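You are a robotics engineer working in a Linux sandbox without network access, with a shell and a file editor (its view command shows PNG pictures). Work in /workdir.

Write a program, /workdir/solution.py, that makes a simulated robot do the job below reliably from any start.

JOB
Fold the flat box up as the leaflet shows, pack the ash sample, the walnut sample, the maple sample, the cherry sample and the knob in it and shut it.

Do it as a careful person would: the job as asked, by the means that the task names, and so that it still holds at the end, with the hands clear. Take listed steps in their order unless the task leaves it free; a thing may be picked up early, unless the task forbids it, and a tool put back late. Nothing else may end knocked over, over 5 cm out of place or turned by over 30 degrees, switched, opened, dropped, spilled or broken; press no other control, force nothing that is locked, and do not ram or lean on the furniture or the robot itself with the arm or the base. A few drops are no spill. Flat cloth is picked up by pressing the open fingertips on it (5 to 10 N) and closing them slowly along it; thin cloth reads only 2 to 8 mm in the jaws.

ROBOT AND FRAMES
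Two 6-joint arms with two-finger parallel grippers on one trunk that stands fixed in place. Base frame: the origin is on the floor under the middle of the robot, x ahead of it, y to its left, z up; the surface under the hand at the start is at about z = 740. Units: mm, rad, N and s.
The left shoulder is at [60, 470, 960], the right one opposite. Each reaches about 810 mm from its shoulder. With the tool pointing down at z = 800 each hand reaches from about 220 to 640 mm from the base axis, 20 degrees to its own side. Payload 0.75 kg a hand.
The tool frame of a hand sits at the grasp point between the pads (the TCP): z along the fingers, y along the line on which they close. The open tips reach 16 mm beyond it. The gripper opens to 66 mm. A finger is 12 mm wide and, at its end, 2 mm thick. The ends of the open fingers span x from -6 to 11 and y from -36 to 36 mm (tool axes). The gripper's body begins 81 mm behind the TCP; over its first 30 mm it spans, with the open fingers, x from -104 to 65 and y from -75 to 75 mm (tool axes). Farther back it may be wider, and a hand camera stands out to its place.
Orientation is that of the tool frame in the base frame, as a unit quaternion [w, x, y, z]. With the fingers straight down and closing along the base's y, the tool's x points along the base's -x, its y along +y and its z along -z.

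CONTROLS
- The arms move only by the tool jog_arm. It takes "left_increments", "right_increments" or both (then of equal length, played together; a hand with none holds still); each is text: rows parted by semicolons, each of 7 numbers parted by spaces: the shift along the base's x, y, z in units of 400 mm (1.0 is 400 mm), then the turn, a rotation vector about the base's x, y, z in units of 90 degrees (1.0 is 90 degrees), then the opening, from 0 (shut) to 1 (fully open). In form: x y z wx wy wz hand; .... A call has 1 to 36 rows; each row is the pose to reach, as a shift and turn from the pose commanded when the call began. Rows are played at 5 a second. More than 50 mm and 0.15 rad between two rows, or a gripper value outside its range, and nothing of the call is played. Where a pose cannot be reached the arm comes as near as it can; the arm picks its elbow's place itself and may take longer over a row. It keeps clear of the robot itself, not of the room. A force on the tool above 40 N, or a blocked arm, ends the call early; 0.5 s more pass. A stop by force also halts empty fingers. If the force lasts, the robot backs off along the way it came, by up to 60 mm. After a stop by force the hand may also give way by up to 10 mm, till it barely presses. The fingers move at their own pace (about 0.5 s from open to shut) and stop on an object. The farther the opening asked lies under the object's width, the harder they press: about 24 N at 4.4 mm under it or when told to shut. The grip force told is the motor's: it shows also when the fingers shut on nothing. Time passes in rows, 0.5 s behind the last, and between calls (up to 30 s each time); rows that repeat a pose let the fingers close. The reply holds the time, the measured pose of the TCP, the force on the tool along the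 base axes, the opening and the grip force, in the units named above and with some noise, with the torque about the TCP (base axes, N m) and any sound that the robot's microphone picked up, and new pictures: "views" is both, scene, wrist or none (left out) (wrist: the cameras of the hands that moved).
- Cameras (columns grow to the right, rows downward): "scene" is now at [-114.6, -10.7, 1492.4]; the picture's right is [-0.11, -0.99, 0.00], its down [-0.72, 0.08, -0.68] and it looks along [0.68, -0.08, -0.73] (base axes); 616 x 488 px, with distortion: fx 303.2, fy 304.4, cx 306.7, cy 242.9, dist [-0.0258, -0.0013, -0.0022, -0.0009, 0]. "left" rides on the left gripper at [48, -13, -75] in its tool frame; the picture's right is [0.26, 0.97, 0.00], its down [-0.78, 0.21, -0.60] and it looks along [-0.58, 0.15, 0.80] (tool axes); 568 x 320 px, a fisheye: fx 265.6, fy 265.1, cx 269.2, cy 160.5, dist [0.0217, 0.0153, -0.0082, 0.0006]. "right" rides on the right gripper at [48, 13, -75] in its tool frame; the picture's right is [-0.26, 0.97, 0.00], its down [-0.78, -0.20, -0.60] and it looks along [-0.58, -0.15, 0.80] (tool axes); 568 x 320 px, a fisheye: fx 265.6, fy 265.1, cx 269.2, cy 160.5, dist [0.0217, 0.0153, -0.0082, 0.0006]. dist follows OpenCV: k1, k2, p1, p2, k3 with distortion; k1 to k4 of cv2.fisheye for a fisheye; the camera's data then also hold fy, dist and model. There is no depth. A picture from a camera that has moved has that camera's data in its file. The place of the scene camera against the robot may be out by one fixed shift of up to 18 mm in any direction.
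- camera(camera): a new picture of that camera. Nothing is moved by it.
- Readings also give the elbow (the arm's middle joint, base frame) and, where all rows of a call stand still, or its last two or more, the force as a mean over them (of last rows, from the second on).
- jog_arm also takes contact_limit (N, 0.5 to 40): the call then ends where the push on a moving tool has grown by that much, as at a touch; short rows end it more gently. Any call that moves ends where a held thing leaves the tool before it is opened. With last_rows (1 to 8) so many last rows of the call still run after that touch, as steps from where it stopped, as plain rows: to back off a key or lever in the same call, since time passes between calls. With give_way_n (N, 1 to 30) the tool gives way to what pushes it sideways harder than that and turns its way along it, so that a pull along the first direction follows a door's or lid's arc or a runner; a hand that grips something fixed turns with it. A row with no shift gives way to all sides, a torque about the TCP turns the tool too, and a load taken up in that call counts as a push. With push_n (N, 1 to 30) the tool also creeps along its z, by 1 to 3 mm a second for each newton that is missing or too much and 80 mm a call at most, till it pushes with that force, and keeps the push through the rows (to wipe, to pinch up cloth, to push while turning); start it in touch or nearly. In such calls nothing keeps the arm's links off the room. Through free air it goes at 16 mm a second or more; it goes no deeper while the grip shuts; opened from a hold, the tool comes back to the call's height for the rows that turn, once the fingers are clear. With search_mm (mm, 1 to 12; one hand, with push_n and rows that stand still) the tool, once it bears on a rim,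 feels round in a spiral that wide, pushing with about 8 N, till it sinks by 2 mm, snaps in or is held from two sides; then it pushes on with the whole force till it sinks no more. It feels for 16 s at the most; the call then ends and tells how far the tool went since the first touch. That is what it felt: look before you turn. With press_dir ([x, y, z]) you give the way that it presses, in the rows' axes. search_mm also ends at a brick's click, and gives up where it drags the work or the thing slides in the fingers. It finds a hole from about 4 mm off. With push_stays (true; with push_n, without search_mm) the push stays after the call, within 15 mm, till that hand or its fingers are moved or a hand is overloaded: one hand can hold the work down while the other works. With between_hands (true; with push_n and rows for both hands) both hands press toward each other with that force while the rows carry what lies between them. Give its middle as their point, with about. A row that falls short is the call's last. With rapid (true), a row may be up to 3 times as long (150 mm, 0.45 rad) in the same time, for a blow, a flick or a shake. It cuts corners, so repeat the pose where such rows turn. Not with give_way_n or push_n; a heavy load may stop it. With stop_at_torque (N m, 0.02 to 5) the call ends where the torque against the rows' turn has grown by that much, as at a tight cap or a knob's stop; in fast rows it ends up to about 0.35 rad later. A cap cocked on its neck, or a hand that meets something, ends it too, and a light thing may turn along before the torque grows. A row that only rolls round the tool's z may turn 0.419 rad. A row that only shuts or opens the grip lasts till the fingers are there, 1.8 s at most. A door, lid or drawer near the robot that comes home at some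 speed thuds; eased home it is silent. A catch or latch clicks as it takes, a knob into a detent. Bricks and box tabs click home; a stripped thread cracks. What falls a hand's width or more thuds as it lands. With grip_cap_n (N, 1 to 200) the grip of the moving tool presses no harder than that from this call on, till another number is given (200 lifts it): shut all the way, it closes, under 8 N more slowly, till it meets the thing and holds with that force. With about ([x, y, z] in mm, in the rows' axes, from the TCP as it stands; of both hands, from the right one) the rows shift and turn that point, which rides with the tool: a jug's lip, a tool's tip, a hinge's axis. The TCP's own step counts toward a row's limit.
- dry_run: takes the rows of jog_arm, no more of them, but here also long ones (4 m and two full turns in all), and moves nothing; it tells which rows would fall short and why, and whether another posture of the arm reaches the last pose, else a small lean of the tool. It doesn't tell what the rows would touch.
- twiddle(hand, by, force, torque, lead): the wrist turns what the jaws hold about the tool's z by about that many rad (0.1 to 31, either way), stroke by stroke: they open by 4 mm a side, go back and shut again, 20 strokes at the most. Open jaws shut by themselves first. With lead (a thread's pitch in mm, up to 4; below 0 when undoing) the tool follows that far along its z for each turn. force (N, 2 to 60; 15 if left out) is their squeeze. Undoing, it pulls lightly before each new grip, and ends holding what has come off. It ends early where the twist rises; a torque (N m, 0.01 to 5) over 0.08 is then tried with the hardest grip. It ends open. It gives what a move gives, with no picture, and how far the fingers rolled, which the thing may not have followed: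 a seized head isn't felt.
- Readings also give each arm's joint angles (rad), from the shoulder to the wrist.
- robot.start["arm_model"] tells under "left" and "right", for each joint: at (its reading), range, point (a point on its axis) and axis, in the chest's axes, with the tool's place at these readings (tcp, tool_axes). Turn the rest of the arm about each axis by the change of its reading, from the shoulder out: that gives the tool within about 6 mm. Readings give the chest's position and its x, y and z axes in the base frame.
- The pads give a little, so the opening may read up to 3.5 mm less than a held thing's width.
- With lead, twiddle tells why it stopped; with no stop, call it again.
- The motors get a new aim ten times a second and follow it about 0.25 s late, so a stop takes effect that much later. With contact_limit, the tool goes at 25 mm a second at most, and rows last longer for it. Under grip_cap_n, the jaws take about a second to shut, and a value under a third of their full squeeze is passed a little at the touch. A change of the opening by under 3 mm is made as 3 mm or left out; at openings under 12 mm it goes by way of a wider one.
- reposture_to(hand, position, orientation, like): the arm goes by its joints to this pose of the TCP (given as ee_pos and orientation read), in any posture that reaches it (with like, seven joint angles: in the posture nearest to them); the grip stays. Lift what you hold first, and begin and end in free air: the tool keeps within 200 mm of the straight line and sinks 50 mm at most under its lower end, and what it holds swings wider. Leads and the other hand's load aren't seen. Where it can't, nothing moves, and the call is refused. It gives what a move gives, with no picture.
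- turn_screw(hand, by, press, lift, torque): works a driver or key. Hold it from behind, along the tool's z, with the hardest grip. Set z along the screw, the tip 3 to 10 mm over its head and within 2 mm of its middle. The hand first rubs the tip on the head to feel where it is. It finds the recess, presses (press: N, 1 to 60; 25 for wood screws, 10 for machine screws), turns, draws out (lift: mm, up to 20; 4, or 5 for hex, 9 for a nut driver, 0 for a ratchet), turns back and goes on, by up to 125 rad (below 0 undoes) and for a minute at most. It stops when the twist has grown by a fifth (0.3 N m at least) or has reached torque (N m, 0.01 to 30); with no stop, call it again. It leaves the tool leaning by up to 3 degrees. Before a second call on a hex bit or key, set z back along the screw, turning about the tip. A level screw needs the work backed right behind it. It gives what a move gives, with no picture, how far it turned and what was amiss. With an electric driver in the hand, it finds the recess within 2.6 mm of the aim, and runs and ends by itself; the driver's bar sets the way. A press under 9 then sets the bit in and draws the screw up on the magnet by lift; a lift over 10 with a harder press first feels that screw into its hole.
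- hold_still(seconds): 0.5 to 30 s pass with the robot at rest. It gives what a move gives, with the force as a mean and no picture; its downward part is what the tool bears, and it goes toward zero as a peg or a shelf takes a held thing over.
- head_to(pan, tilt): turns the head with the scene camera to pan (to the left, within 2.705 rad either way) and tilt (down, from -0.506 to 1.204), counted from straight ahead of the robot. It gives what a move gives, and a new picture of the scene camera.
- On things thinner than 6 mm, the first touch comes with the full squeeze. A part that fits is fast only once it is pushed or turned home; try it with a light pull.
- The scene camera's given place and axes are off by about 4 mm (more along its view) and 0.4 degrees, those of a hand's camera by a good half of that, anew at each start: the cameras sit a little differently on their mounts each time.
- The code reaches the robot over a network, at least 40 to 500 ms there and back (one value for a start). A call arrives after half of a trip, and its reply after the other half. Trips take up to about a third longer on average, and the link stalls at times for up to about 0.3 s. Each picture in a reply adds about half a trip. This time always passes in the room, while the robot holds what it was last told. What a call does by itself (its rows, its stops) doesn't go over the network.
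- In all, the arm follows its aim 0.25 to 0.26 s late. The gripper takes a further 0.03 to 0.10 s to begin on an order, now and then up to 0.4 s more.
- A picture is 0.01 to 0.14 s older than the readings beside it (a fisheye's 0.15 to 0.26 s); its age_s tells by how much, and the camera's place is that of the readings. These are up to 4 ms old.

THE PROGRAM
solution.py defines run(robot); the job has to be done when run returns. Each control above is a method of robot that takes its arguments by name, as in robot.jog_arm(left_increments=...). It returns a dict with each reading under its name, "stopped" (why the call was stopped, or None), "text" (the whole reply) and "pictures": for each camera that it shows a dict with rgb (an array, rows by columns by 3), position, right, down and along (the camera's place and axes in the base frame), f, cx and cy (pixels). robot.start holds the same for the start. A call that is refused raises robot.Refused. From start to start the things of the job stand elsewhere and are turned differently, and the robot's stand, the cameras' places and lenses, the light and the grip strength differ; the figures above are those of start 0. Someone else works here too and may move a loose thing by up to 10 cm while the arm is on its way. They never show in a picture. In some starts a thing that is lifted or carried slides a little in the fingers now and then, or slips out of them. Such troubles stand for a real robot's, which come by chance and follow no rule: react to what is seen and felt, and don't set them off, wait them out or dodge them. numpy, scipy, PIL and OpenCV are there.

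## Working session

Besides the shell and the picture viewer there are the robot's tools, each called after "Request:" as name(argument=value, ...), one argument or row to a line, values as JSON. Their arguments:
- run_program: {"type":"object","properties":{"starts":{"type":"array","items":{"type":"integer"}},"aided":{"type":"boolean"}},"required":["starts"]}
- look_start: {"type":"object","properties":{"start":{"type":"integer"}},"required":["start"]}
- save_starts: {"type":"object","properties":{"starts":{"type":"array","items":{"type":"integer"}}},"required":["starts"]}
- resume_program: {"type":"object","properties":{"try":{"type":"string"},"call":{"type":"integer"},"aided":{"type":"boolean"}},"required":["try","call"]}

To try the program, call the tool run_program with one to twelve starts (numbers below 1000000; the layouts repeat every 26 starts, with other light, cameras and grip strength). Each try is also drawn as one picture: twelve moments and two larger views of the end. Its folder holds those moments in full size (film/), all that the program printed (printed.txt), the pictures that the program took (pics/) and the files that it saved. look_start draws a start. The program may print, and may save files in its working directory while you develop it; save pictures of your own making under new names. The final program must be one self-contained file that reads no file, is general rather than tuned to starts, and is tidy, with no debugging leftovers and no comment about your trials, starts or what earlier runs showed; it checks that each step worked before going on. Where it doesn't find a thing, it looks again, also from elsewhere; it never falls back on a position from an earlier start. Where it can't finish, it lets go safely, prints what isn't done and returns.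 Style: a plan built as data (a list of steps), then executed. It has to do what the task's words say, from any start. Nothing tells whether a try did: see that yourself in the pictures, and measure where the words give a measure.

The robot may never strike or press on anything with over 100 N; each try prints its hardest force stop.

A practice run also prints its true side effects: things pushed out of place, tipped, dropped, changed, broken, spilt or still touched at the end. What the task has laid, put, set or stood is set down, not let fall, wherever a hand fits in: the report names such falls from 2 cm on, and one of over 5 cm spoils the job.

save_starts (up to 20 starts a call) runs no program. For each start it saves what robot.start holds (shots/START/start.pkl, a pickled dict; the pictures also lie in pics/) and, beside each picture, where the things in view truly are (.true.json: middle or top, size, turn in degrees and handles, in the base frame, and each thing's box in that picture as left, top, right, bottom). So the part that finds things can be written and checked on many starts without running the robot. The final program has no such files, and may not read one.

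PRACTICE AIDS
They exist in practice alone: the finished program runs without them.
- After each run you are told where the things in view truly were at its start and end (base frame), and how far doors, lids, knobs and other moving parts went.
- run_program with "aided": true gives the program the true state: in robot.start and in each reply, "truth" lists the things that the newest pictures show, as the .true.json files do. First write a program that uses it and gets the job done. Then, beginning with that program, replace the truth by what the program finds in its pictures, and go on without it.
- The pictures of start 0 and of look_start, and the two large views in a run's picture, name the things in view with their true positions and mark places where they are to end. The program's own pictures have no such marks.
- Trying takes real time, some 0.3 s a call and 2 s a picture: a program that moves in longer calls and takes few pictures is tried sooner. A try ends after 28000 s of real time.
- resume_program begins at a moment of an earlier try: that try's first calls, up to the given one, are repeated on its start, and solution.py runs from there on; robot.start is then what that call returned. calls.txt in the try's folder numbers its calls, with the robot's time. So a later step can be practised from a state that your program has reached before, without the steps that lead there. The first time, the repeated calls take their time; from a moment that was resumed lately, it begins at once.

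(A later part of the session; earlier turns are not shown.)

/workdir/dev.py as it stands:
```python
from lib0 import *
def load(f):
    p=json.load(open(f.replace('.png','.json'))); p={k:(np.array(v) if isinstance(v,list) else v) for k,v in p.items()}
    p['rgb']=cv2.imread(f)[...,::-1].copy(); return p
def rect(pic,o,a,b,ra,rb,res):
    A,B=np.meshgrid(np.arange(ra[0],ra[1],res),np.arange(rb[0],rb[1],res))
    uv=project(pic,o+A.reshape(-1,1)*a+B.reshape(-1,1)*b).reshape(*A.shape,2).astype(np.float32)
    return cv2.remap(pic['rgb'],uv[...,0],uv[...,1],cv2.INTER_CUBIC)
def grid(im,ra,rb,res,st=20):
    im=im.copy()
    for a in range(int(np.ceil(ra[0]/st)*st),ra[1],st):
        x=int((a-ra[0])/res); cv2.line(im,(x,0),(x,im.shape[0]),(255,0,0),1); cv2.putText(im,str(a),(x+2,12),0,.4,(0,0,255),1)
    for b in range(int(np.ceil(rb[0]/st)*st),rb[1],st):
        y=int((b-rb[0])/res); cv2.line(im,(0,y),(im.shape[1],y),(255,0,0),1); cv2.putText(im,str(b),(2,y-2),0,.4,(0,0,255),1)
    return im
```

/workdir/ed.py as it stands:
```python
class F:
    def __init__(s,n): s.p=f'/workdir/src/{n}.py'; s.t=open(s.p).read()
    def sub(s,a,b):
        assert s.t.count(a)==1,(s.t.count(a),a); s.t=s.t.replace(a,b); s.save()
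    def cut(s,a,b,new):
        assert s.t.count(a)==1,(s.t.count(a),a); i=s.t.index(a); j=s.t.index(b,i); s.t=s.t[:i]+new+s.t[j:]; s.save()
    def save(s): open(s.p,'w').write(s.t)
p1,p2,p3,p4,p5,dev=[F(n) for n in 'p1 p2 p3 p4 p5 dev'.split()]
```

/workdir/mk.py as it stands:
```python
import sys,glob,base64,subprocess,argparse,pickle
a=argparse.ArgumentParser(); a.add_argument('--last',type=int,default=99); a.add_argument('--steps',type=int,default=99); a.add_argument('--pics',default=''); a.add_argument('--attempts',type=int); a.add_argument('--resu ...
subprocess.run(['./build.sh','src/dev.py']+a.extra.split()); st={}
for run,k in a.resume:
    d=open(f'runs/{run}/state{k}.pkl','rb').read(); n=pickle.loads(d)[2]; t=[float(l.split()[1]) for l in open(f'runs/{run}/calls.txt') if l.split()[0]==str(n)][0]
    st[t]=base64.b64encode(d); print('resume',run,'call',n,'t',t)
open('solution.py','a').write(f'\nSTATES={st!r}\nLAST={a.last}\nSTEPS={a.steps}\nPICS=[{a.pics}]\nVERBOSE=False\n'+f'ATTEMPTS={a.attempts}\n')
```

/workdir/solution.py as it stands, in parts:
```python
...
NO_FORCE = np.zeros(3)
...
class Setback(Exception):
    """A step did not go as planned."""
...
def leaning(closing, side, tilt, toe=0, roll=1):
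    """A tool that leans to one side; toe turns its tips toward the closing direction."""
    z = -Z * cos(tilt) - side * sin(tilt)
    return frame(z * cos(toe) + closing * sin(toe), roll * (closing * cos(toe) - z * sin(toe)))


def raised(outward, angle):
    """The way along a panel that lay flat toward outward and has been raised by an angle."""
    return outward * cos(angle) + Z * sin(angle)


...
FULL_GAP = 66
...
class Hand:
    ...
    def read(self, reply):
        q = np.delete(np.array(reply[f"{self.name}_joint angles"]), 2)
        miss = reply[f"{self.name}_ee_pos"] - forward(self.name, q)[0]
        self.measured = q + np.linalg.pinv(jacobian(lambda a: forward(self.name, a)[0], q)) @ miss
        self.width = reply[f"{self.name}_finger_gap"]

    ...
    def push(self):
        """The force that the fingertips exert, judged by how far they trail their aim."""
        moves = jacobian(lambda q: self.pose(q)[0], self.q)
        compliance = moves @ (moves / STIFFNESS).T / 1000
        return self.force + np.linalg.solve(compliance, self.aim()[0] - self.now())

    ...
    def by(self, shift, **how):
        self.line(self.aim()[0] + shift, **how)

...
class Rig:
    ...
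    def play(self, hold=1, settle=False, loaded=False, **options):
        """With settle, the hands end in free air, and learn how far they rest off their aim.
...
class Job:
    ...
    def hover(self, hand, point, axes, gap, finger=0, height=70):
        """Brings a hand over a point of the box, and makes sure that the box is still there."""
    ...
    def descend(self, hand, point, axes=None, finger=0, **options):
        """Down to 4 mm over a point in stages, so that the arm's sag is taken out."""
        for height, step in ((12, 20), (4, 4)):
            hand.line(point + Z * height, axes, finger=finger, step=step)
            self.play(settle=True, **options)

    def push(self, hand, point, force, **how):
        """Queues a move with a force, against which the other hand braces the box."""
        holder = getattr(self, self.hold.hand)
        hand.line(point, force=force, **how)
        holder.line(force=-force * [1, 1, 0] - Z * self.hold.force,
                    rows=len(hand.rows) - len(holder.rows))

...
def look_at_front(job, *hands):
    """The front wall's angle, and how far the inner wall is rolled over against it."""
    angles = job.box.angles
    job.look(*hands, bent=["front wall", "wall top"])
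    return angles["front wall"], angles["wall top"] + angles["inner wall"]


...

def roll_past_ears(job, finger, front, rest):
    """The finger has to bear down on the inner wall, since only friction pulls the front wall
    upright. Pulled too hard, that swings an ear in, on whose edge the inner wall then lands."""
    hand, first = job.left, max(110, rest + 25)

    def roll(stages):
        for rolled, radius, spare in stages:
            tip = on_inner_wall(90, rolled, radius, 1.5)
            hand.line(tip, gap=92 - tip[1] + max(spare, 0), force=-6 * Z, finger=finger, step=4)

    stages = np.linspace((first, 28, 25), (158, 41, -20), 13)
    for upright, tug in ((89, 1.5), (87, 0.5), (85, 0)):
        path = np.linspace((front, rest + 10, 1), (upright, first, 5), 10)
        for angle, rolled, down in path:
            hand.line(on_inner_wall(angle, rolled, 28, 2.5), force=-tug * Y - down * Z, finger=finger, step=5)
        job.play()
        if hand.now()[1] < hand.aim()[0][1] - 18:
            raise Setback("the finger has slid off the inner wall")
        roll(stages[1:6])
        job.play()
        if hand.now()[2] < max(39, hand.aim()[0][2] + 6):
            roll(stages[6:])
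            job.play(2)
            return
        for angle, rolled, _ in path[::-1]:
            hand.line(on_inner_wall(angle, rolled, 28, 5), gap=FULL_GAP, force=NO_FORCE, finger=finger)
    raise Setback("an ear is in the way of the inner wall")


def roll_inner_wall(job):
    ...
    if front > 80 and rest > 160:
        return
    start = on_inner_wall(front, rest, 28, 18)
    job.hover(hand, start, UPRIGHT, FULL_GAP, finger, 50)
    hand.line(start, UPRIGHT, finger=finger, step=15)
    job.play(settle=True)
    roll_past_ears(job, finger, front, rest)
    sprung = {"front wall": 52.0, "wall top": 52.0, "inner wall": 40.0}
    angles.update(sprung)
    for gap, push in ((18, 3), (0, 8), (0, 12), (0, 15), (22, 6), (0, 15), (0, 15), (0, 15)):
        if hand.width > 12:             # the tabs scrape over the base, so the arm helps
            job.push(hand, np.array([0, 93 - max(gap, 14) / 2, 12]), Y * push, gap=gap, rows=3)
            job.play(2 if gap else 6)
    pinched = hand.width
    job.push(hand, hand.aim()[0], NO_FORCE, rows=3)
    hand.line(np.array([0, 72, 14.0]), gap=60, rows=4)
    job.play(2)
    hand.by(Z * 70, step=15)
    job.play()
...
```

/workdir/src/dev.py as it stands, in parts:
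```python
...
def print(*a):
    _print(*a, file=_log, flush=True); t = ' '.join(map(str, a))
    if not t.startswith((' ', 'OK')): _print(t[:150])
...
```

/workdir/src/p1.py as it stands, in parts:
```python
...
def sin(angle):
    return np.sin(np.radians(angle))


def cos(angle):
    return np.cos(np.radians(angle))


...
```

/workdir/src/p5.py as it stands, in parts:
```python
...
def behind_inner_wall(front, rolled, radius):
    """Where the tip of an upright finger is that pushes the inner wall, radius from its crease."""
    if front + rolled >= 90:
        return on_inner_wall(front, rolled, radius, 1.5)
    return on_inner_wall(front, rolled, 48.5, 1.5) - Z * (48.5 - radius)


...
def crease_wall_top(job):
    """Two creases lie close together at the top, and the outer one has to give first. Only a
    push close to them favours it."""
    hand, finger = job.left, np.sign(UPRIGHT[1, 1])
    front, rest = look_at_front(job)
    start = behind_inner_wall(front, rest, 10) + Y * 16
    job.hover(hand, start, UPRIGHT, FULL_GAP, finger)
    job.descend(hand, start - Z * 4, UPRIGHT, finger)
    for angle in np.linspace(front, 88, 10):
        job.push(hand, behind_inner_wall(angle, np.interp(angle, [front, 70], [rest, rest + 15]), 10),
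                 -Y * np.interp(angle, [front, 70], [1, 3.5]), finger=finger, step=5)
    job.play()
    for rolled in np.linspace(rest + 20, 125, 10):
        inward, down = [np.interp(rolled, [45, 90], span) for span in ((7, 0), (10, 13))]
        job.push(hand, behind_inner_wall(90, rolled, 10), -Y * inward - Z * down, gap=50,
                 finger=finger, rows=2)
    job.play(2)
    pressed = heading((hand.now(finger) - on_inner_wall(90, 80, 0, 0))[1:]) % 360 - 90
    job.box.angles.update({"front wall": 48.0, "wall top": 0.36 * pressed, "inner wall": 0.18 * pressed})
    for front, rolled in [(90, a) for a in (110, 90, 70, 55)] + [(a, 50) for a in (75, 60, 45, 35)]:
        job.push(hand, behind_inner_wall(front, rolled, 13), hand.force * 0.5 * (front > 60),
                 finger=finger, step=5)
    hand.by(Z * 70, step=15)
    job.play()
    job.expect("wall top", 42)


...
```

```bash
cd /workdir && sed -n 1,215p src/p4.py
```

```text
# ---------------------------------------------------------------- moves that all steps use

THINGS = {f"{wood} sample": [(70, 48, 0, 18)] for wood in ("ash", "walnut", "maple", "cherry")}
THINGS["knob"] = [(24, 24, 0, 15), (33.5, 33.5, 15, 22)]
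REST = {name: inverse(name, np.array([330, 330 * side, 916.0]), pointing(0))
        for name, side in SIDE.items()}
VANTAGES = [(350, 270), (430, 70), (350, -200)]     # places at which to take a closer look

Station = namedtuple("Station", "pose mover")
Hold = namedtuple("Hold", "hand point lean roll gap force")


def on_corner(point, axes):
    """Where a leaning fingertip's middle is when its lower corner is at the point."""
    return np.array(point, float) + Z * 6.5 * abs(axes[2, 0])


class Job:
    """The robot, and what it knows of the things on the table."""

    def __init__(self, robot):
        self.robot, self.box = robot, Box()
        self.things = {name: Thing(name, tiers) for name, tiers in THINGS.items()}
        self.rig = Rig(robot, self.box)
        self.left, self.right = self.rig.hands
        self.play = self.rig.play
        self.scene_errors = np.zeros(6)
        self.whites = {name: [] for name in ("scene", *SIDE)}
        self.station = self.hold = None
        self.drags = 0

    def view(self, hand=None):
        name = hand.name if hand else "scene"
        picture = self.robot.camera(camera=name)["pictures"][name]
        return View(picture, hand, self.scene_errors, self.whites[name])

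    def look(self, *hands, bent=()):
        """Finds the box anew, from the scene camera and these hands' cameras. The angles of
        the creases that have just been bent may be far from what is expected."""
        box, views = self.box, [self.view(hand) for hand in (None, *hands)]
        for panel in bent:
            find_angle(views, box, panel)
        pose, shape = box.pose.copy(), dict(box.angles)
        angles = [(box.angles, name, 6 if name in bent else 3) for name in shape if shape[name]]
        for moved in (False, True):
            if moved:
                search(views[:1], box, around(box, 120), 8, box.pose[2] + np.arange(-40, 41, 5))
            agree, disagree = adjust(views, box, pose_unknowns(box) + angles, (16, 8, 4, 3))
            if agree.sum() > 40 + 2 * disagree.sum():
                return
            box.pose[:] = pose
            box.angles.update(shape)
        raise Setback("the box is not to be seen")

    def peer(self, x, y):
        """Takes the nearer hand's camera high over a place on the table; returns that hand."""
        hand, place = self.left if y > 0 else self.right, np.array([x, y, TABLE])
        axes = pointing(heading(place - shoulder(hand.name)), -5)
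        hand.sweep(inverse(hand.name, place + axes @ [80, 0, -230], axes), FULL_GAP)
        self.play(2)
        return hand

    def find_box(self):
        """Looks with the hands out of the way, and failing that from closer by."""
        self.withdraw()
        try:
            self.look()
        except Setback:
            self.look(self.peer(*min(VANTAGES, key=lambda place: norm(place - self.box.pose[:2]))))
            self.withdraw()

    def in_place(self, margin=1.0):
        """Whether the box is near enough to its station."""
        off = self.box.pose - self.station.pose
        return norm(off[:2]) < 7 * margin and abs(off[2]) < 2.5 * margin

    def hover(self, hand, point, axes, gap, finger=0, height=70):
        """Brings a hand over a point of the box, and makes sure that the box is still there."""
        before = self.box.at(*point)
        hand.swing(point + Z * height, axes, gap, finger)
        self.play(settle=True)
        self.look(hand)
        if norm(self.box.at(*point) - before) > 20:
            raise Setback("the box has moved")

    def descend(self, hand, point, axes=None, finger=0, **options):
        """Down to 4 mm over a point in stages, so that the arm's sag is taken out."""
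        for height, step in ((12, 20), (4, 4)):
            hand.line(point + Z * height, axes, finger=finger, step=step)
            self.play(settle=True, **options)

    def push(self, hand, point, force, **how):
        """Queues a move with a force, against which the other hand braces the box."""
        holder = getattr(self, self.hold.hand)
        hand.line(point, force=force, **how)
        holder.line(force=-force * [1, 1, 0] - Z * self.hold.force,
                    rows=len(hand.rows) - len(holder.rows))

    def press(self, hand, point, axes, gap, force):
        point = on_corner(point, axes)
        self.descend(hand, point, axes)
        hand.line(point, gap=gap, step=2)
        hand.line(force=-Z * force, rows=3)
        self.play()
        if abs(hand.now()[2] - point[2]) > 8:
            raise Setback(f"the {hand.name} hand does not bear on the {hand.body.name}")

    def ease(self, hand):
        """Takes the force off the fingertips where they are."""
        hand.line(np.r_[hand.now()[:2], hand.aim()[0][2]], force=NO_FORCE, rows=2)

    def slide(self, hands, pose, force):
        """Drags the body on which the hands press to a pose."""
        grips = [(hand, np.r_[hand.now()[:2], hand.aim()[0][2]], hand.aim()[1]) for hand in hands]
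        hands[0].body.pose[:] = pose
        rows = max(norm(point - hand.aim()[0]) for hand, point, _ in grips) / 10
        for hand, point, axes in grips:
            hand.line(force=(0.4 * unit(point - hand.aim()[0]) - Z) * force, rows=2)
            hand.line(point, axes, step=12, rows=max(rows, 2))
        self.play()
        for _ in range(4):
            if any(norm((hand.now() - point)[:2]) > 2.5 for hand, point, _ in grips):
                for hand in hands:
                    hand.line(force=np.r_[hand.push()[:2], -force], rows=2)
                self.play()
        for hand in hands:
            self.ease(hand)
            hand.by(Z * 70, step=15)
        self.play()

    def withdraw(self, *hands):
        """The hands rise and go to their sides of the table; one that holds the box goes last."""
        holder = self.hold and self.hold.hand
        for hand in sorted(hands or self.rig.hands, key=lambda hand: hand.name == holder):
            hand.body = self.box
            if hand.name == holder:
                self.ease(hand)
                self.hold = None
            if norm(hand.q - REST[hand.name]) > 0.01:
                hand.by(Z * max(0, 95 - hand.aim()[0][2]), force=NO_FORCE, step=15)
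                hand.sweep(REST[hand.name], FULL_GAP)
                self.play(settle=True, grip_cap_n=200)

    def recover(self):
        """Lets go, backs both hands out of whatever they were doing, and starts them afresh."""
        holder = self.hold and self.hold.hand
        self.station = self.hold = None
        for hand in self.rig.hands:
            hand.rows, hand.body = [], self.box
        for hand in sorted(self.rig.hands, key=lambda hand: hand.name == holder):
            hand.q, hand.gap, hand.force = hand.measured, hand.width, NO_FORCE
            hand.line(gap=min(hand.width + 14, FULL_GAP), rows=4)
            try:
                hand.by(-hand.aim()[1][:, 2] * 50, step=8)
                hand.by(Z * 50, step=12)
            except Setback:
                pass
            self.play(grip_cap_n=200)
        self.withdraw()
        self.rig.home()
        self.withdraw()

    def prepare(self, station, hold):
        """Sees that the box is at its station, held as the next step needs it."""
        if station is None or (station, hold) == (self.station, self.hold) and self.in_place(2):
            return
        margin = 2 if station == self.station else 1
        self.station = station
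        self.find_box()
        for attempt in range(5):
            if self.in_place(margin + attempt / 4):
                break
            station.mover(self, station.pose)
            self.find_box()
        else:
            raise Setback("the box does not stay where it is put")
        if hold:
            hand = getattr(self, hold.hand)
            axes = leaning(X, Y * SIDE[hold.hand], hold.lean, 0, hold.roll)
            self.hover(hand, np.array(hold.point), axes, hold.gap)
            self.hold = hold
            self.press(hand, hold.point, axes, hold.gap, hold.force)

    def expect(self, panel, least, most=130):
        angle = self.box.angles[panel]
        if not least <= angle <= most:
            raise Setback(f"the {panel} stands at {angle:.0f} degrees")


def touching(hand, *points):
    """The most upright orientation in which a hand reaches the farthest of some points, or None."""
    root = hand.body.local(shoulder(hand.name))
    point = max(points, key=lambda point: norm(point - root))
    choices = [pointing(heading(point - root), tilt) for tilt in range(0, 53, 2)]
    return next((axes for axes in choices if hand.reaches(point, axes)), None)


def drag(job, pose):
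    """Slides the blank under the fingertips, which press harder if it keeps lagging behind. It takes
    both hands to turn it truly, but the right one may have to bring it within reach of the left first."""
    job.drags += 1
    force = np.clip(4 + 3 * job.drags, 10, 19)
    grips = [(job.right, np.array([0, -60, 3.0]), leaning(X, Y, 0, 0, -1), FULL_GAP)]
    if norm(job.box.pose[:2] - pose[:2]) < 100:
        grips = [(hand, point, touching(hand, point), 10) for hand, point in
                 ((job.right, np.array([0, -170, 3.0])), (job.left, np.array([0, 115, 3.0])))]
    for hand, point, axes, gap in grips:
        if axes is None:
            raise Setback("the blank is out of reach")
        job.hover(hand, point, axes, gap)
        job.press(hand, point, axes, gap, force)
    job.slide([grip[0] for grip in grips], pose, force)
```

```bash
cd /workdir && sed -n '/^class Hand/,/^class Rig/p' src/p2.py; cat l2.sh lg.sh; ls runs | tail -12
```

```text
class Hand:
    """Queues rows for one arm. Its targets are true places of the fingertips: between them
    (finger 0), or at the inner face of one finger (1 or -1, along the tool's y). Places,
    orientations and forces are given in the axes of the body that the hand works on."""

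    def __init__(self, name, reply, body):
        self.name, self.body, self.errors = name, body, np.zeros(18)
        self.rows, self.sag, self.lag = [], SAG.copy(), np.zeros(6)
        self.read(reply)
        self.q, self.gap, self.force = self.measured, self.width, NO_FORCE
        self.command = forward(name, self.q)

    def read(self, reply):
        q = np.delete(np.array(reply[f"{self.name}_joint angles"]), 2)
        miss = reply[f"{self.name}_ee_pos"] - forward(self.name, q)[0]
        self.measured = q + np.linalg.pinv(jacobian(lambda a: forward(self.name, a)[0], q)) @ miss
        self.width = reply[f"{self.name}_finger_gap"]

    def pose(self, q, finger=0, gap=0):
        tcp, axes = true_pose(self.name, q, self.errors)
        return self.body.local(tcp + axes @ (TIP + Y * finger * gap / 2)), self.body.axes.T @ axes

    def aim(self, finger=0):
        return self.pose(self.q, finger, self.gap)

    def now(self, finger=0):
        return self.pose(self.measured, finger, self.width)[0]

    def push(self):
        """The force that the fingertips exert, judged by how far they trail their aim."""
        moves = jacobian(lambda q: self.pose(q)[0], self.q)
        compliance = moves @ (moves / STIFFNESS).T / 1000
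        return self.force + np.linalg.solve(compliance, self.aim()[0] - self.now())

    def solve(self, point, axes, finger=0, gap=0):
        point, axes = self.body.at(*point), self.body.axes @ axes
        tcp = point - axes @ (TIP + Y * finger * gap / 2) - self.errors[6:9]
        q = inverse(self.name, tcp, spin(-self.errors[9:12]) @ axes)
        if q is None or ((q - self.errors[:6] - LOWEST) * (HIGHEST - q + self.errors[:6]) < 0).any():
            raise Setback(f"the {self.name} hand cannot reach {point.round()}")
        return q - self.errors[:6]

    def reaches(self, point, axes):
        """Whether the arm takes this pose with room to spare."""
        try:
            q = self.solve(point, axes)
        except Setback:
            return False
        return q[1] < 1.15 and q[2] > 0.5 and 0.25 < q[4] < 2.1 and np.abs(q[[3, 5]]).max() < 2.9

    def outline(self, q, gap):
        """Points on the gripper, and points along the middle of the arm's links."""
        tcp, axes = true_pose(self.name, q, self.errors)
        finger = FINGER + Y * gap / 2
        root = shoulder(self.name)
        elbow = root + spin(-Z * SIDE[self.name] * q[0]) @ spin(Y * q[1]) @ UPPER_ARM
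        links = np.vstack([np.linspace(tcp - HAND * axes[:, 2], elbow, 16),
                           np.linspace(elbow, root, 10)])
        return tcp + np.vstack([finger, finger * [1, -1, 1], GRIPPER]) @ axes.T, links

    def queue(self, q, gap, force, finger=0):
        """One row, commanded so far beyond q that the soft joints exert the force there."""
        self.lag = np.clip(self.lag + (q - self.q) / 0.002, -1, 1)
        self.q, self.gap, self.force = q, gap, force
        command = q + self.sag + LAG * self.lag
        if force.any():
            command += force @ jacobian(lambda a: self.pose(a, finger, gap)[0], q) / STIFFNESS / 1000
        self.rows.append(Row(*forward(self.name, command), gap, q))

    def line(self, point=None, axes=None, gap=None, force=None, finger=0, step=8, rows=1):
        """Straight to a pose, gap and force; what is left out stays as it is."""
        (point0, axes0), gap0, force0 = self.aim(finger), self.gap, self.force
        shift = np.zeros(3) if point is None else point - point0
        twist = np.zeros(3) if axes is None else turn(axes, axes0)
        gap, force = gap0 if gap is None else gap, force0 if force is None else force
        rows = int(np.ceil(max(rows, norm(shift) / step, norm(twist) * 100 / min(step, 12))))
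        for t in np.arange(1, rows + 1) / rows:
            opening = gap0 + (gap - gap0) * t
            q = self.solve(point0 + shift * t, spin(twist * t) @ axes0, finger, opening)
            self.queue(q, opening, force0 + (force - force0) * t, finger)

    def by(self, shift, **how):
        self.line(self.aim()[0] + shift, **how)

    def swing(self, point, axes, gap=None, finger=0):
        """By the joints to a pose."""
        gap = self.gap if gap is None else gap
        self.sweep(self.solve(point, axes, finger, gap), gap)

    def sweep(self, q, gap):
        start = self.q
        poses = [forward(self.name, a) for a in np.linspace(start, q, 11)]
        rows = max(max(norm(a[0] - b[0]) / 4, norm(turn(a[1], b[1])) / 0.0125)
                   for a, b in zip(poses, poses[1:]))
        for a in np.linspace(start, q, int(max(rows, np.abs(q - start).max() / 0.2)) + 2)[1:]:
            self.queue(a, gap, NO_FORCE)


class Rig:
#!/bin/sh
# l2.sh FROM TO [RUN]: left-hand lines of the newest run
W=170 ./lg.sh ${3:-$(ls runs | tail -1)} $1 $2 | sed -E 's/ r\[[^]]*\] d\[[^]]*\] g-?[0-9]+//' | grep -v -e '^ [0-9]* *$' -e look
#!/bin/sh
# lg.sh RUN FROM TO : log lines of steps FROM..TO, holder readings dropped
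awk -v a=$2 -v b=$3 'BEGIN{k=-1} {L[n++]=$0} /^(OK|FAILED) /{k=$2; if(k>=a&&k<=b) for(i=0;i<n;i++) print L[i]; n=0} END{if(k<b) for(i=0;i<n;i++) print L[i]}' runs/$1/log.txt | sed -E 's/ +/ /g; s/\[ /[/g; s/ \]/]/g; s/([0-9])\.([] ])/\1\2/g' | cut -c1-${W:-130}
070_start204
070_start205
070_start206
070_start207
070_start208
070_start209
070_start210
070_start211
071_start206
072_start206
073_start206
074_start206
```

```bash
cd /workdir && cut -c1-210 runs/071*/log.txt | grep -v "^ *R \|right" | head -60
```

```text
      353 l[ 11.9 146.9 250.1] d[ 7.8 -2.3 18.7] g44 fbe=95 nbe=91 iw=30 fs=89 ns=84 wt=3 fw=44 ffe=86 nfe=82 [410.8  39.2  -0.6]
      354 r[ -5.5 -88.   64.1] d[ -5.1 -19.3 -29.4] g14 fs=86 fw=42 [398.6   6.6   1. ]
      355 l[-78.1 288.9 182.1] d[ 6.1 -4.1 21.8] g66  
      356 r[ -81.5 -391.9  135.8] d[ -0.5 -19.5 -23.9] g66  
      359 l[-81.4 294.  160.3] d[ 2.8  1.  -0. ] g66  
      360 r[ -78.9 -374.5  160. ] d[ 2.1 -2.1  0.3] g66  
   look361  [397.4  11.4   1. ] err[-2.4 -0.4  0.4] fit[255]/[2] wt 18/3 iw 16/30 nfe 87/82 fbe 89/95
      362 r[-98.2  -8.3  95.4] d[-5.7  1.7 -4.6] g40  
        pics 365 
   look367 r [398.2  10.5   0.9] err[-1.5 -1.1  0.3] fit[175  44]/[2 5] wt 18/3 iw 16/30 nfe 87/82 fbe 89/95
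      368 r[-92.8 -11.3  30.1] d[-0.3 -1.3  0.1] g2 ns=89 nfe=85 
        pics 371 
      372 r[-90.  -11.5  31.9] d[ 2.5 -1.5  1.9] g2  [413.6  37.4  -0.3]
        pics 375 
      376 r[-93.6 -11.1  91.4] d[-1.1 -1.1 -3.6] g33 ns=87 nfe=84 
        pics 379 
      380 r[ -83.9 -370.2  162.7] d[ 1.8 -0.7  3. ] g66  
        pics 383 
   look384  [412.4  42.5  -0.3] err[-2.6 -0.5  0.4] fit[256]/[1] wt 19/3 iw 17/30
      385 r[ -3.6 -34.1  68.6] d[-3.6  0.9 -4.4] g0  
        pics 388 
   look390 r [414.2  41.8  -0.4] err[-0.7 -1.1  0.1] fit[218  56]/[4 3] wt 19/3 iw 17/30
      391 r[ -0.2 -35.3  19.1] d[-0.2 -0.3 -0.1] g0  
        pics 394 
      395 r[  0.6 -34.7  12.1] d[0.6 0.3 0.9] g0  
        pics 398 
      399 r[  0.6 -35.4   4.2] d[ 0.6 -0.4 -2.9] g0  
        pics 402 
   look403  [412.6  42.   -0.3] err[-2.3 -0.7  0.3] fit[206]/[7] fw 40/42 wt 19/3 iw 17/30
      404 l[ -4.9 125.7 116.2] d[-4.9 -4.3 -4.7] g66  
        pics 407 
   look409 l [412.3  42.1  -0.3] err[-2.6 -0.5  0.3] fit[195  43]/[5 7] wt 20/3 iw 18/30
      410 l[ -3.2 129.1  58. ] d[-3.2 -0.9 -1. ] g66  
        pics 413 
      414 l[ -2.4 131.3  51. ] d[-2.4  1.3  0.1] g66  
        pics 417 
      418 l[ 2.5 47.1 72.7] d[ 2.5 -2.1  4.9] g66 r[  2.4 -35.7   4.3] d[ 0.6 -0.5 -2.9] g0 iw=42 wt=10 fw=90 ffe=90 nfe=90 
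        pics 421 
      422 l[ 1.8 48.3 46. ] d[ 1.8 -1.7 -2.4] g50 r[  2.4 -35.8   4.2] d[ 0.5 -0.6 -3. ] g0 iw=124 wt=15 
        pics 425 ns=86
      426 l[  4.6 119.3 124.7] d[4.6 3.2 2.7] g50 r[  2.4 -35.9   4.2] d[ 0.5 -0.7 -3. ] g0 iw=68 wt=4 fw=46 nfe=83 
        pics 429 ffe=86
OK 9 crease the top of the front wall call 429 t 749.8 cpu 2 fbe=95 nbe=91 iw=68 fs=86 ns=86 wt=4 fw=46 ffe=86 nfe=83
```

```bash
cd /workdir && python3 - <<'E'
from ed import *
p5.sub('''def roll_past_ears(job, finger, front, rest):''','''def square_wall_top(job):
    """Where the inner of its two creases has taken the whole bend, the wall's top stands up as a
    ridge. The fingertips, set across it, draw the wall upright and press the ridge flat."""
    hand, axes = job.left, leaning(X, Y, 0)

    def ridge(front):
        return np.array([0, 91.5, 1.5]) + 60 * raised(Y, front + 5)

    rest, _ = look_at_front(job)
    job.hover(hand, ridge(rest), axes, FULL_GAP)
    job.descend(hand, ridge(rest) + Z * 4, axes)
    path = np.linspace((rest, 2), (90, 8), 10)
    for front, down in path:
        job.push(hand, ridge(front), -2.5 * Y - down * Z, step=5)
    job.play()
    job.push(hand, np.array([0, 85, 54.0]), -2.5 * Y - 28 * Z, rows=6)
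    job.play(2)
    for front, _ in path[::-1]:
        job.push(hand, ridge(front) + Z * 4, hand.force / 3, step=5)
    hand.by(Z * 70, force=NO_FORCE, step=15)
    job.play()


def roll_past_ears(job, finger, front, rest):''')
p5.sub('''        angles.update(sprung)
        raise Setback("the inner wall does not lie''','''        angles.update(sprung)
        square_wall_top(job)
        raise Setback("the inner wall does not lie''')
E
python3 mk.py --resume 070_start206 8 --resume 063_start104 8 --last 11 --attempts 2 && python3 -c "import ast;ast.parse(open('solution.py').read())"; grep -c square_wall_top solution.py
```

```text
resume 070_start206 call 352 t 666.3
resume 063_start104 call 364 t 778.0
2
```

Request:
resume_program(
  try="070_start206",
  call=352,
  aided=true,
)

```text
start 206: the program ran to its end; ended at 860 s after 89 calls; force stops 1, the hardest at 40 N; side effects: none; picture: runs/075_start206/film.png
truly, at the start (base frame, mm): flat box middle [488.0, -236.0, 741.0], turned -177.0 degrees; ash sample middle [342.0, 50.0, 749.0], turned -97.0 degrees; flat box inside top [488.0, -237.0, 743.0], turned -177.0 degrees; walnut sample middle [476.0, 36.0, 749.0], turned -89.0 degrees; maple sample middle [596.0, 90.0, 749.0], turned -92.0 degrees; cherry sample middle [390.0, 139.0, 749.0], turned -105.0 degrees; knob middle [559.0, 10.0, 754.0], turned -127.0 degrees; flat box right side middle [371.0, -241.0, 741.0], turned to 0.0 degrees (shut 90.0, open 0.0); flat box right front ear middle [366.0, -123.0, 741.0], turned to -0.0 degrees (shut 90.0, open 0.0); flat box front wall middle [482.0, -118.0, 741.0], turned to -0.0 degrees (shut 90.0, open 0.0); flat box wall top middle [481.0, -90.0, 741.0], turned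 to -0.0 degrees (shut 90.0, open 0.0); flat box inner wall middle [480.0, -61.0, 741.0], turned to -0.0 degrees (shut 90.0, open 0.0); flat box right back ear middle [376.0, -357.0, 741.0], turned to 0.0 degrees (shut 90.0, open 0.0); flat box back wall middle [493.0, -353.0, 741.0], turned to -0.0 degrees (shut 90.0, open 0.0); flat box left side middle [605.0, -230.0, 741.0], turned to 0.0 degrees (shut 90.0, open 0.0); flat box left front ear middle [599.0, -113.0, 741.0], turned to -0.0 degrees (shut 90.0, open 0.0)
truly, at the end (base frame, mm): flat box middle [418.0, 38.0, 742.0], turned 180.0 degrees; ash sample middle [398.0, 300.0, 749.0], turned 180.0 degrees; flat box inside top [418.0, 37.0, 743.0], turned 180.0 degrees; walnut sample middle [471.0, 302.0, 749.0], turned 180.0 degrees; maple sample middle [542.0, 301.0, 749.0], turned 179.0 degrees; cherry sample middle [326.0, 302.0, 749.0], turned 180.0 degrees; knob middle [614.0, 299.0, 754.0], turned -176.0 degrees; flat box lid flap middle [417.0, -298.0, 742.0], turned to 0.0 degrees (shut 90.0, open 0.0); flat box right lid wing middle [311.0, -194.0, 742.0], turned to 0.0 degrees (shut 90.0, open 0.0); flat box wall top middle [419.0, 162.0, 785.0], turned to 34.7 degrees (shut 90.0, open 0.0); flat box inner wall middle [419.0, 139.0, 799.0], turned to 69.2 degrees (shut 90.0, open 0.0); flat box lid middle [418.0, -191.0, 741.0], turned to 0.0 degrees (shut 90.0, open 0.0); flat box right front ear middle [355.0, 129.0, 768.0], turned to 85.1 degrees (shut 90.0, open 0.0); flat box front wall middle [419.0, 146.0, 762.0], turned to 52.1 degrees (shut 90.0, open 0.0); flat box left front ear middle [481.0, 128.0, 768.0], turned to 86.5 degrees (shut 90.0, open 0.0); flat box left lid wing middle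 [525.0, -195.0, 742.0], turned to 0.0 degrees (shut 90.0, open 0.0)
truly, parts that move: flat box right side turns from 90 (shut) to 0 (open) degrees: 0 at the start, 0 to 89.6 on the way, 87 at the end; flat box right front ear turns from 90 (shut) to 0 (open) degrees: -0 at the start, -0 to 126.7 on the way, 85.1 at the end; flat box front wall turns from 90 (shut) to 0 (open) degrees: -0 at the start, -0 to 91.1 on the way, 52.1 at the end; flat box wall top turns from 90 (shut) to 0 (open) degrees: -0 at the start, -0 to 66.9 on the way, 34.7 at the end; flat box inner wall turns from 90 (shut) to 0 (open) degrees: -0 at the start, -0 to 124.8 on the way, 69.2 at the end; flat box right back ear turns from 90 (shut) to 0 (open) degrees: 0 at the start, 0 to 90.9 on the way, 90.7 at the end; flat box back wall turns from 90 (shut) to 0 (open) degrees: -0 at the start, -0.2 to -0 on the way, -0 at the end; flat box left side turns from 90 (shut) to 0 (open) degrees: 0 at the start, 0 to 92.1 on the way, 88.8 at the end
roll the inner wall over the ears: the inner wall does not lie against the front wall
roll the inner wall over the ears: stopped in row 7 (left hand): the force on the tool passed its limit at 40 N (the readings are from after the stop)
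FAILED 10 roll the inner wall over the ears call 441 t 859.8 cpu 4 iw=69 fs=89 wt=35 fw=52 nfe=85
```

```bash
cd /workdir && ./l2.sh 10 11 | grep -v pics
```

```text
 386 l[4.7 175.5 124.8] d[4.7 4.5 3.3] g66 
 389 l[2.3 172.3 71.7] d[2.3 1.3 0.2] g66 
 390 l[-4.8 87.1 41.6] d[-4.8 -3.5 -3.1] g66 iw=106 wt=10 fw=90 ffe=90 
 391 l[-3.6 76.2 27] d[-3.6 -1.6 -3.2] g41 iw=122 wt=12 
 392 l[-2.2 80.7 9.3] d[-2.2 1.1 -4.2] g26 iw=124 wt=33 
 393 l[-2 83.5 7] d[-2 -0.5 -5] g20 wt=42 
 394 l[-1.7 88.9 5.7] d[-1.7 2.9 -6.3] g8 iw=121 wt=58 
 395 l[-1.7 70.6 13.4] d[-1.7 -1.4 -0.6] g60 iw=73 fs=88 wt=29 fw=76 nfe=88 
 396 l[-2.7 70.5 80.9] d[-2.7 -1.5 -3.1] g60 fw=52 ffe=86 nfe=85 
 400 l[-1.7 125.6 117.3] d[-1.7 -1.7 -2.4] g66 ns=87 
 403 l[-0.5 125.7 68.4] d[-0.5 -1.6 2.7] g66 
 404 l[0.2 126.7 58] d[0.2 -0.6 0.3] g66 
 405 l[0.4 86.8 60.1] d[0.4 0.6 -1.1] g65 iw=76 wt=36 fw=90 ffe=90 nfe=91 
 406 l[0.8 83.8 57.2] d[0.8 -1.2 3.2] g65 iw=73 wt=67 nfe=92 
 407 l[2.7 129.3 121.9] d[2.7 2 -1.7] g66 wt=35 fw=52 ffe=86 
roll the inner wall over the ears: the inner wall does not lie against the front wall
 408 l[4 131.2 219.3] d[1.2 2 -2.6] g66 nfe=85 
 410 l[-86 295.5 161.4] d[0.7 0.6 1.1] g66 
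 414 l[-85.7 296.3 163.2] d[1 1.5 2.8] g66 
 424 l[-2.5 131.7 116.7] d[-2.5 -4.3 -4.5] g66 
 427 l[-2.2 134.8 71.8] d[-2.2 -1.2 0.6] g66 
 428 l[2.4 91.8 47.6] d[2.4 -3.4 14.3] g64 iw=76 fs=92 wt=33 fw=90 ffe=122 nfe=90 
 429 l[3.6 75.5 47.5] d[3.6 -5 22.7] g36 iw=78 wt=31 nfe=96 
 430 l[2.1 92.5 49.2] d[2.1 -4 14.9] g64 iw=74 wt=34 ffe=90 nfe=126 
 431 l[3.3 74.7 49] d[3.3 -5.8 24.1] g36 fs=90 ffe=106 
 432 l[3.1 98.9 52.3] d[3.1 1.2 17.1] g64 iw=72 fs=92 wt=40 fw=75 ffe=144 nfe=88 
 STOP 433 stopped in row 7 (left hand): the force on the tool passed its limit at 40 N (the readings are from after the stop); the commanded pose is now the mea
 433 l[2.7 74.7 54.2] d[2.7 -5.8 29.4] g36 iw=69 wt=35 fw=90 ffe=90 nfe=90 
roll the inner wall over the ears: stopped in row 7 (left hand): the force on the tool passed its limit at 40 N (the readings are from after the stop); the commanded pose
 434 l[7.7 76.2 157.5] d[6.3 -2.1 3.5] g49 ffe=88 nfe=85 
 435 fs=89 fw=52 [418.4 38.4 -0.3]
 436 l[-78 292 170.4] d[5.4 -2.8 10] g66 
 440 l[-82.8 295.6 161.3] d[0.6 0.9 1] g66 
FAILED 10 roll the inner wall over the ears call 441 t 859.8 cpu 4 iw=69 fs=89 wt=35 fw=52 nfe=85
```

```bash
cd /workdir; cp keep/src_070/p5.py src/p5.py; cat st9.py; python3 st9.py 068; python3 st9.py 061; python3 st9.py 064
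```

```text
import glob,re,sys
for r in sorted(sum([glob.glob(f'runs/{p}_*/log.txt') for p in sys.argv[1:]],[])):
    A={};step=0;out=None;mx={};H={};L=[]
    for l in open(r):
        if l.startswith(('OK','FAILED')):
            step=int(l.split()[1])+1
            if step in(4,6,7,8,9): H[step]=dict(A)
            if step==10: break
            continue
        if not re.match(r' +\d+ [lr]',l):
            if step==9 and not l.startswith(' '): L.append('RETRY')
            continue
        for k,v in re.findall(r'(\w+)=(-?\d+)',l): A[k]=int(v)
        if step==9 and ' g5' in l.split(' r[')[0] or step==9 and ' g49' in l.split(' r[')[0]:
            if A.get('fw',0)>75: L.append('fw%d wt%d iw%d ns%d fs%d e%d/%d'%tuple(A.get(k,0) for k in 'fw wt iw ns fs nfe ffe'.split())+' '+re.sub(' +',' ',re.search(r'l\[[^]]*\]',l).group(0)))
    if 9 in H: print(r.split('/')[1][:3]+'/'+r.split('start')[1][:-8],'ns',H[4]['ns'],H[9]['ns'],'fs',H[6]['fs'],H[9]['fs'],'e',H[9]['nfe'],H[9]['ffe'],'wt',H[9].get('wt'),H[9].get('iw'),'|',*L)
068/1000 ns 86 85 fs 90 89 e 82 90 wt 8 15 | fw91 wt98 iw35 ns85 fs89 e91/90 l[-0.8 49.8 46.8]
068/1001 ns 87 86 fs 91 89 e 90 85 wt 20 5 | fw87 wt92 iw31 ns90 fs89 e89/90 l[-0.9 50. 47.1]
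068/1002 ns 84 84 fs 88 89 e 86 86 wt 7 15 | fw91 wt98 iw35 ns84 fs89 e91/90 l[-2.9 48.7 43.2]
068/1003 ns 84 84 fs 90 90 e 82 90 wt 8 20 | fw88 wt97 iw46 ns84 fs88 e90/90 l[-0.5 50.6 43.8]
068/1004 ns 84 84 fs 91 88 e 82 90 wt 19 4 | fw91 wt99 iw21 ns84 fs90 e93/92 l[-3.8 47.9 48.6]
068/1005 ns 88 86 fs 92 88 e 91 84 wt 17 6 | fw91 wt99 iw18 ns86 fs91 e93/93 l[-2.7 48.9 48.3]
068/1006 ns 84 85 fs 90 88 e 91 85 wt 9 18 | fw91 wt98 iw36 ns85 fs90 e91/91 l[ 0.6 49.7 46.1]
068/1007 ns 83 85 fs 89 89 e 82 84 wt 8 18 | fw88 wt95 iw41 ns90 fs86 e91/90 l[-2.2 49.6 42.7]
068/1008 ns 87 88 fs 88 90 e 90 85 wt 8 19 | fw91 wt98 iw40 ns88 fs90 e90/90 l[-2.2 48.8 43.5]
068/1042 ns 88 88 fs 92 90 e 90 87 wt 17 5 | fw88 wt98 iw26 ns88 fs90 e90/90 l[-0.4 49.6 49. ]
068/1055 ns 84 85 fs 90 87 e 91 84 wt 12 13 | fw91 wt98 iw32 ns85 fs90 e91/91 l[-1.1 49.3 46.7]
068/72 ns 84 84 fs 90 90 e 89 87 wt 8 22 | fw88 wt88 iw48 ns84 fs90 e91/90 l[ 0.6 49.8 44.7]
061/33 ns 86 90 fs 91 90 e 90 88 wt 4 20 | fw91 wt98 iw40 ns90 fs90 e90/90 l[-0.9 48. 44.1]
061/39 ns 84 87 fs 91 90 e 84 87 wt 8 21 | fw88 wt97 iw43 ns87 fs90 e90/90 l[ 0.3 50.7 44.5]
061/43 ns 85 85 fs 91 88 e 89 84 wt 23 4 | fw90 wt98 iw22 ns90 fs88 e92/90 l[-1.6 49.8 48.1]
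061/50 ns 86 87 fs 86 87 e 90 86 wt 8 19 | fw88 wt97 iw41 ns90 fs87 e90/90 l[-3.7 50. 43.2]
061/51 ns 85 87 fs 92 90 e 90 88 wt 21 2 | fw88 wt98 iw24 ns90 fs90 e90/90 l[-4.4 48.3 46.9]
061/52 ns 86 85 fs 90 91 e 82 88 wt 12 15 | fw87 wt91 iw35 ns85 fs91 e89/90 l[-1.4 48.2 45. ]
061/55 ns 84 86 fs 88 88 e 90 85 wt 8 22 | fw88 wt89 iw48 ns86 fs88 e91/90 l[-1. 49.3 44.6]
061/57 ns 85 85 fs 91 90 e 91 86 wt 18 4 | fw84 wt91 iw19 ns85 fs90 e89/90 l[-2.3 48.1 48.9]
061/60 ns 85 88 fs 93 88 e 90 85 wt 9 21 | fw88 wt90 iw48 ns89 fs88 e90/90 l[-2.2 49.7 45.5]
061/64 ns 86 87 fs 90 90 e 84 88 wt 10 17 | fw89 wt98 iw42 ns87 fs90 e90/90 l[-0.3 49.7 43.3]
061/66 ns 89 87 fs 88 89 e 86 84 wt 4 24 | fw88 wt86 iw53 ns87 fs89 e91/90 l[-1.5 49.1 42.1]
061/71 ns 85 88 fs 90 90 e 89 85 wt 5 23 | fw88 wt87 iw51 ns88 fs87 e90/90 l[-1.5 49.2 43.2]
064/104 ns 85 86 fs 89 90 e 83 86 wt 4 21 | fw88 wt96 iw43 ns86 fs90 e91/90 l[-2.8 49.8 42.4]
064/111 ns 85 86 fs 89 88 e 90 85 wt 4 21 | fw91 wt64 iw37 ns86 fs88 e101/102 l[ 0.5 49.8 59. ] RETRY fw88 wt96 iw53 ns86 fs90 e90/90 l[-2.7 49.6 41. ]
064/73 ns 86 87 fs 89 90 e 84 87 wt 8 21 | fw88 wt89 iw45 ns87 fs88 e90/90 l[ 0.4 49.9 45.7]
064/74 ns 84 87 fs 90 90 e 90 85 wt 8 16 | fw91 wt98 iw37 ns87 fs90 e91/90 l[-0. 49.1 46.1]
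064/75 ns 86 86 fs 88 89 e 90 84 wt 8 17 | fw88 wt97 iw37 ns86 fs90 e91/90 l[-0.2 50.3 44.7]
064/84 ns 88 86 fs 91 88 e 89 85 wt 8 21 | fw88 wt88 iw51 ns89 fs88 e91/90 l[-1.2 49. 43.4]
064/89 ns 87 89 fs 92 92 e 90 87 wt 20 8 | fw90 wt99 iw32 ns89 fs90 e90/90 l[-0.7 47.1 46.5]
```

```bash
cd /workdir && cat > st10.py <<'E'
import glob,re,sys,numpy as np
for r in sorted(sum([glob.glob(f'runs/{p}_*/log.txt') for p in sys.argv[1:]],[])):
    A={};step=0;L=[];H=None
    T=open(r).read().split('\n')
    if not any(l.startswith('OK 8') for l in T): step=9;H={}
    for l in T:
        if l.startswith(('OK','FAILED')):
            step=int(l.split()[1])+1
            if step==9: H=dict(A)
            if step==10: L.append('rest wt%d iw%d'%(A.get('wt',0),A.get('iw',0))); break
            continue
        if not re.match(r' +\d+ [lr]',l):
            if step==9 and l and not l.startswith(' '): L.append('RETRY')
            continue
        for k,v in re.findall(r'(\w+)=(-?\d+)',l): A[k]=int(v)
        m=re.match(r' +\d+ l\[([^]]*)\] d\[([^]]*)\] g(\d+)',l)
        if step==9 and m and A.get('fw',0)>58:
            p=np.array(m[1].split(),float);d=np.array(m[2].split(),float);p[1]+=int(m[3])/2
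            f=np.radians(A['fw']);w=f+np.radians(A.get('wt',0))
            c=np.array([91.5+51*np.cos(f)+7.5*np.cos(w),1.5+51*np.sin(f)+7.5*np.sin(w)])
            a=w+np.radians(A.get('iw',0));e=p[1:]-c
            L.append('| fw%d wt%d iw%d e%d r%.0f o%.0f dz%.0f'%(A['fw'],A.get('wt',0),A.get('iw',0),max(A['nfe'],A['ffe']),e@[np.cos(a),np.sin(a)],e@[np.sin(a),-np.cos(a)],d[2]))
    if H is not None: print(r.split('/')[1][:3]+'/'+r.split('start')[1][:-8],H.get('wt'),H.get('iw'),*L)
E
python3 st10.py 068 064 071
```

```text
064/104 4 21 | fw91 wt10 iw27 e91 r9 o2 dz-1 | fw88 wt96 iw43 e91 r15 o2 dz-6 rest wt50 iw22
064/111 4 21 | fw91 wt12 iw28 e99 r9 o5 dz0 | fw91 wt64 iw37 e102 r8 o5 dz11 RETRY | fw91 wt45 iw24 e92 r13 o6 dz3 | fw88 wt96 iw53 e90 r16 o4 dz-7 rest wt48 iw26
064/72 None None
064/73 8 21 | fw90 wt14 iw27 e90 r10 o2 dz-0 | fw88 wt89 iw45 e90 r13 o2 dz-3 rest wt47 iw23
064/74 8 16 | fw91 wt14 iw20 e91 r10 o4 dz1 | fw91 wt98 iw37 e91 r10 o3 dz-2 rest wt52 iw17
064/75 8 17 | fw90 wt14 iw22 e91 r11 o2 dz0 | fw88 wt97 iw37 e91 r13 o2 dz-4 rest wt50 iw18
064/84 8 21 | fw91 wt15 iw27 e91 r9 o2 dz-0 | fw88 wt88 iw51 e91 r15 o2 dz-5 rest wt47 iw25
064/89 20 8 | fw90 wt33 iw10 e90 r11 o5 dz1 | fw90 wt99 iw32 e90 r12 o4 dz-2 rest wt54 iw14
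068/1000 8 15 | fw91 wt14 iw18 e91 r10 o4 dz1 | fw91 wt98 iw35 e91 r9 o3 dz-2 rest wt52 iw16
068/1001 20 5 | fw90 wt26 iw5 e91 r11 o2 dz0 | fw87 wt92 iw31 e90 r13 o1 dz-1 rest wt50 iw12
068/1002 7 15 | fw91 wt15 iw22 e96 r9 o3 dz-0 | fw91 wt98 iw35 e91 r12 o1 dz-5 rest wt51 iw16
068/1003 8 20 | fw91 wt15 iw25 e93 r9 o4 dz0 | fw88 wt97 iw46 e90 r13 o3 dz-4 rest wt49 iw23
068/1004 19 4 | fw91 wt29 iw4 e94 r9 o3 dz-2 | fw91 wt99 iw21 e93 r10 o3 dz0 rest wt53 iw8
068/1005 17 6 | fw91 wt26 iw6 e92 r9 o3 dz-1 | fw91 wt99 iw18 e93 r10 o2 dz-0 rest wt50 iw7
068/1006 9 18 | fw91 wt16 iw23 e91 r9 o4 dz0 | fw91 wt98 iw36 e91 r10 o3 dz-2 rest wt52 iw18
068/1007 8 18 | fw91 wt15 iw25 e92 r11 o2 dz-0 | fw88 wt95 iw41 e91 r15 o1 dz-6 rest wt49 iw20
068/1008 8 19 | fw91 wt16 iw26 e90 r8 o3 dz-1 | fw91 wt98 iw40 e90 r12 o2 dz-5 rest wt51 iw20
068/1042 17 5 | fw90 wt25 iw5 e90 r11 o3 dz0 | fw88 wt98 iw26 e90 r11 o4 dz1 rest wt54 iw10
068/1055 12 13 | fw91 wt18 iw15 e91 r10 o3 dz0 | fw91 wt98 iw32 e91 r10 o2 dz-2 rest wt50 iw14
068/72 8 22 | fw90 wt12 iw27 e91 r12 o1 dz1 | fw88 wt88 iw48 e91 r14 o2 dz-4 rest wt46 iw24
071/206 None None | fw90 wt10 iw42 e90 r16 o4 dz5 | fw90 wt15 iw124 e90 r21 o3 dz-2 rest wt4 iw68
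```

```bash
cd /workdir && cat runs/063_start104/printed.txt | cut -c1-120 | head -3; cat runs/070_start20[04569]/printed.txt | grep crease | cut -c1-90; python3 - <<'E'
from ed import *
p5.sub('''        job.push(hand, behind_inner_wall(angle, np.interp(angle, [front, 70], [rest, rest + 15]), 10),
                 -Y * np.interp(angle, [front, 70], [1, 3.5]), finger=finger, step=5)
''','''        rolled, inward = [np.interp(angle, [front, 70], span) for span in ((rest, rest + 15), (1, 3.5))]
        slope = np.clip(angle + rolled - 90, 0, 65)     # a square push does not ride up the card
        job.push(hand, behind_inner_wall(angle, rolled, 9), -raised(Y, slope) * inward / cos(slope),
                 finger=finger, step=5)
''')
E
python3 mk.py --resume 070_start206 8 --resume 063_start104 8 --last 11 --attempts 2
```

```text
roll the inner wall over the ears: the inner wall does not lie against the front wall
roll the inner wall over the ears: the inner wall does not lie against the front wall
roll the inner wall over the ears: the inner wall does not lie against the front wall
crease the top of the front wall: the wall top stands at 35 degrees
crease the top of the front wall: the wall top stands at 32 degrees
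crease the top of the front wall: the wall top stands at 22 degrees
crease the top of the front wall: the wall top stands at 41 degrees
crease the top of the front wall: the wall top stands at 34 degrees
resume 070_start206 call 352 t 666.3
resume 063_start104 call 364 t 778.0
```

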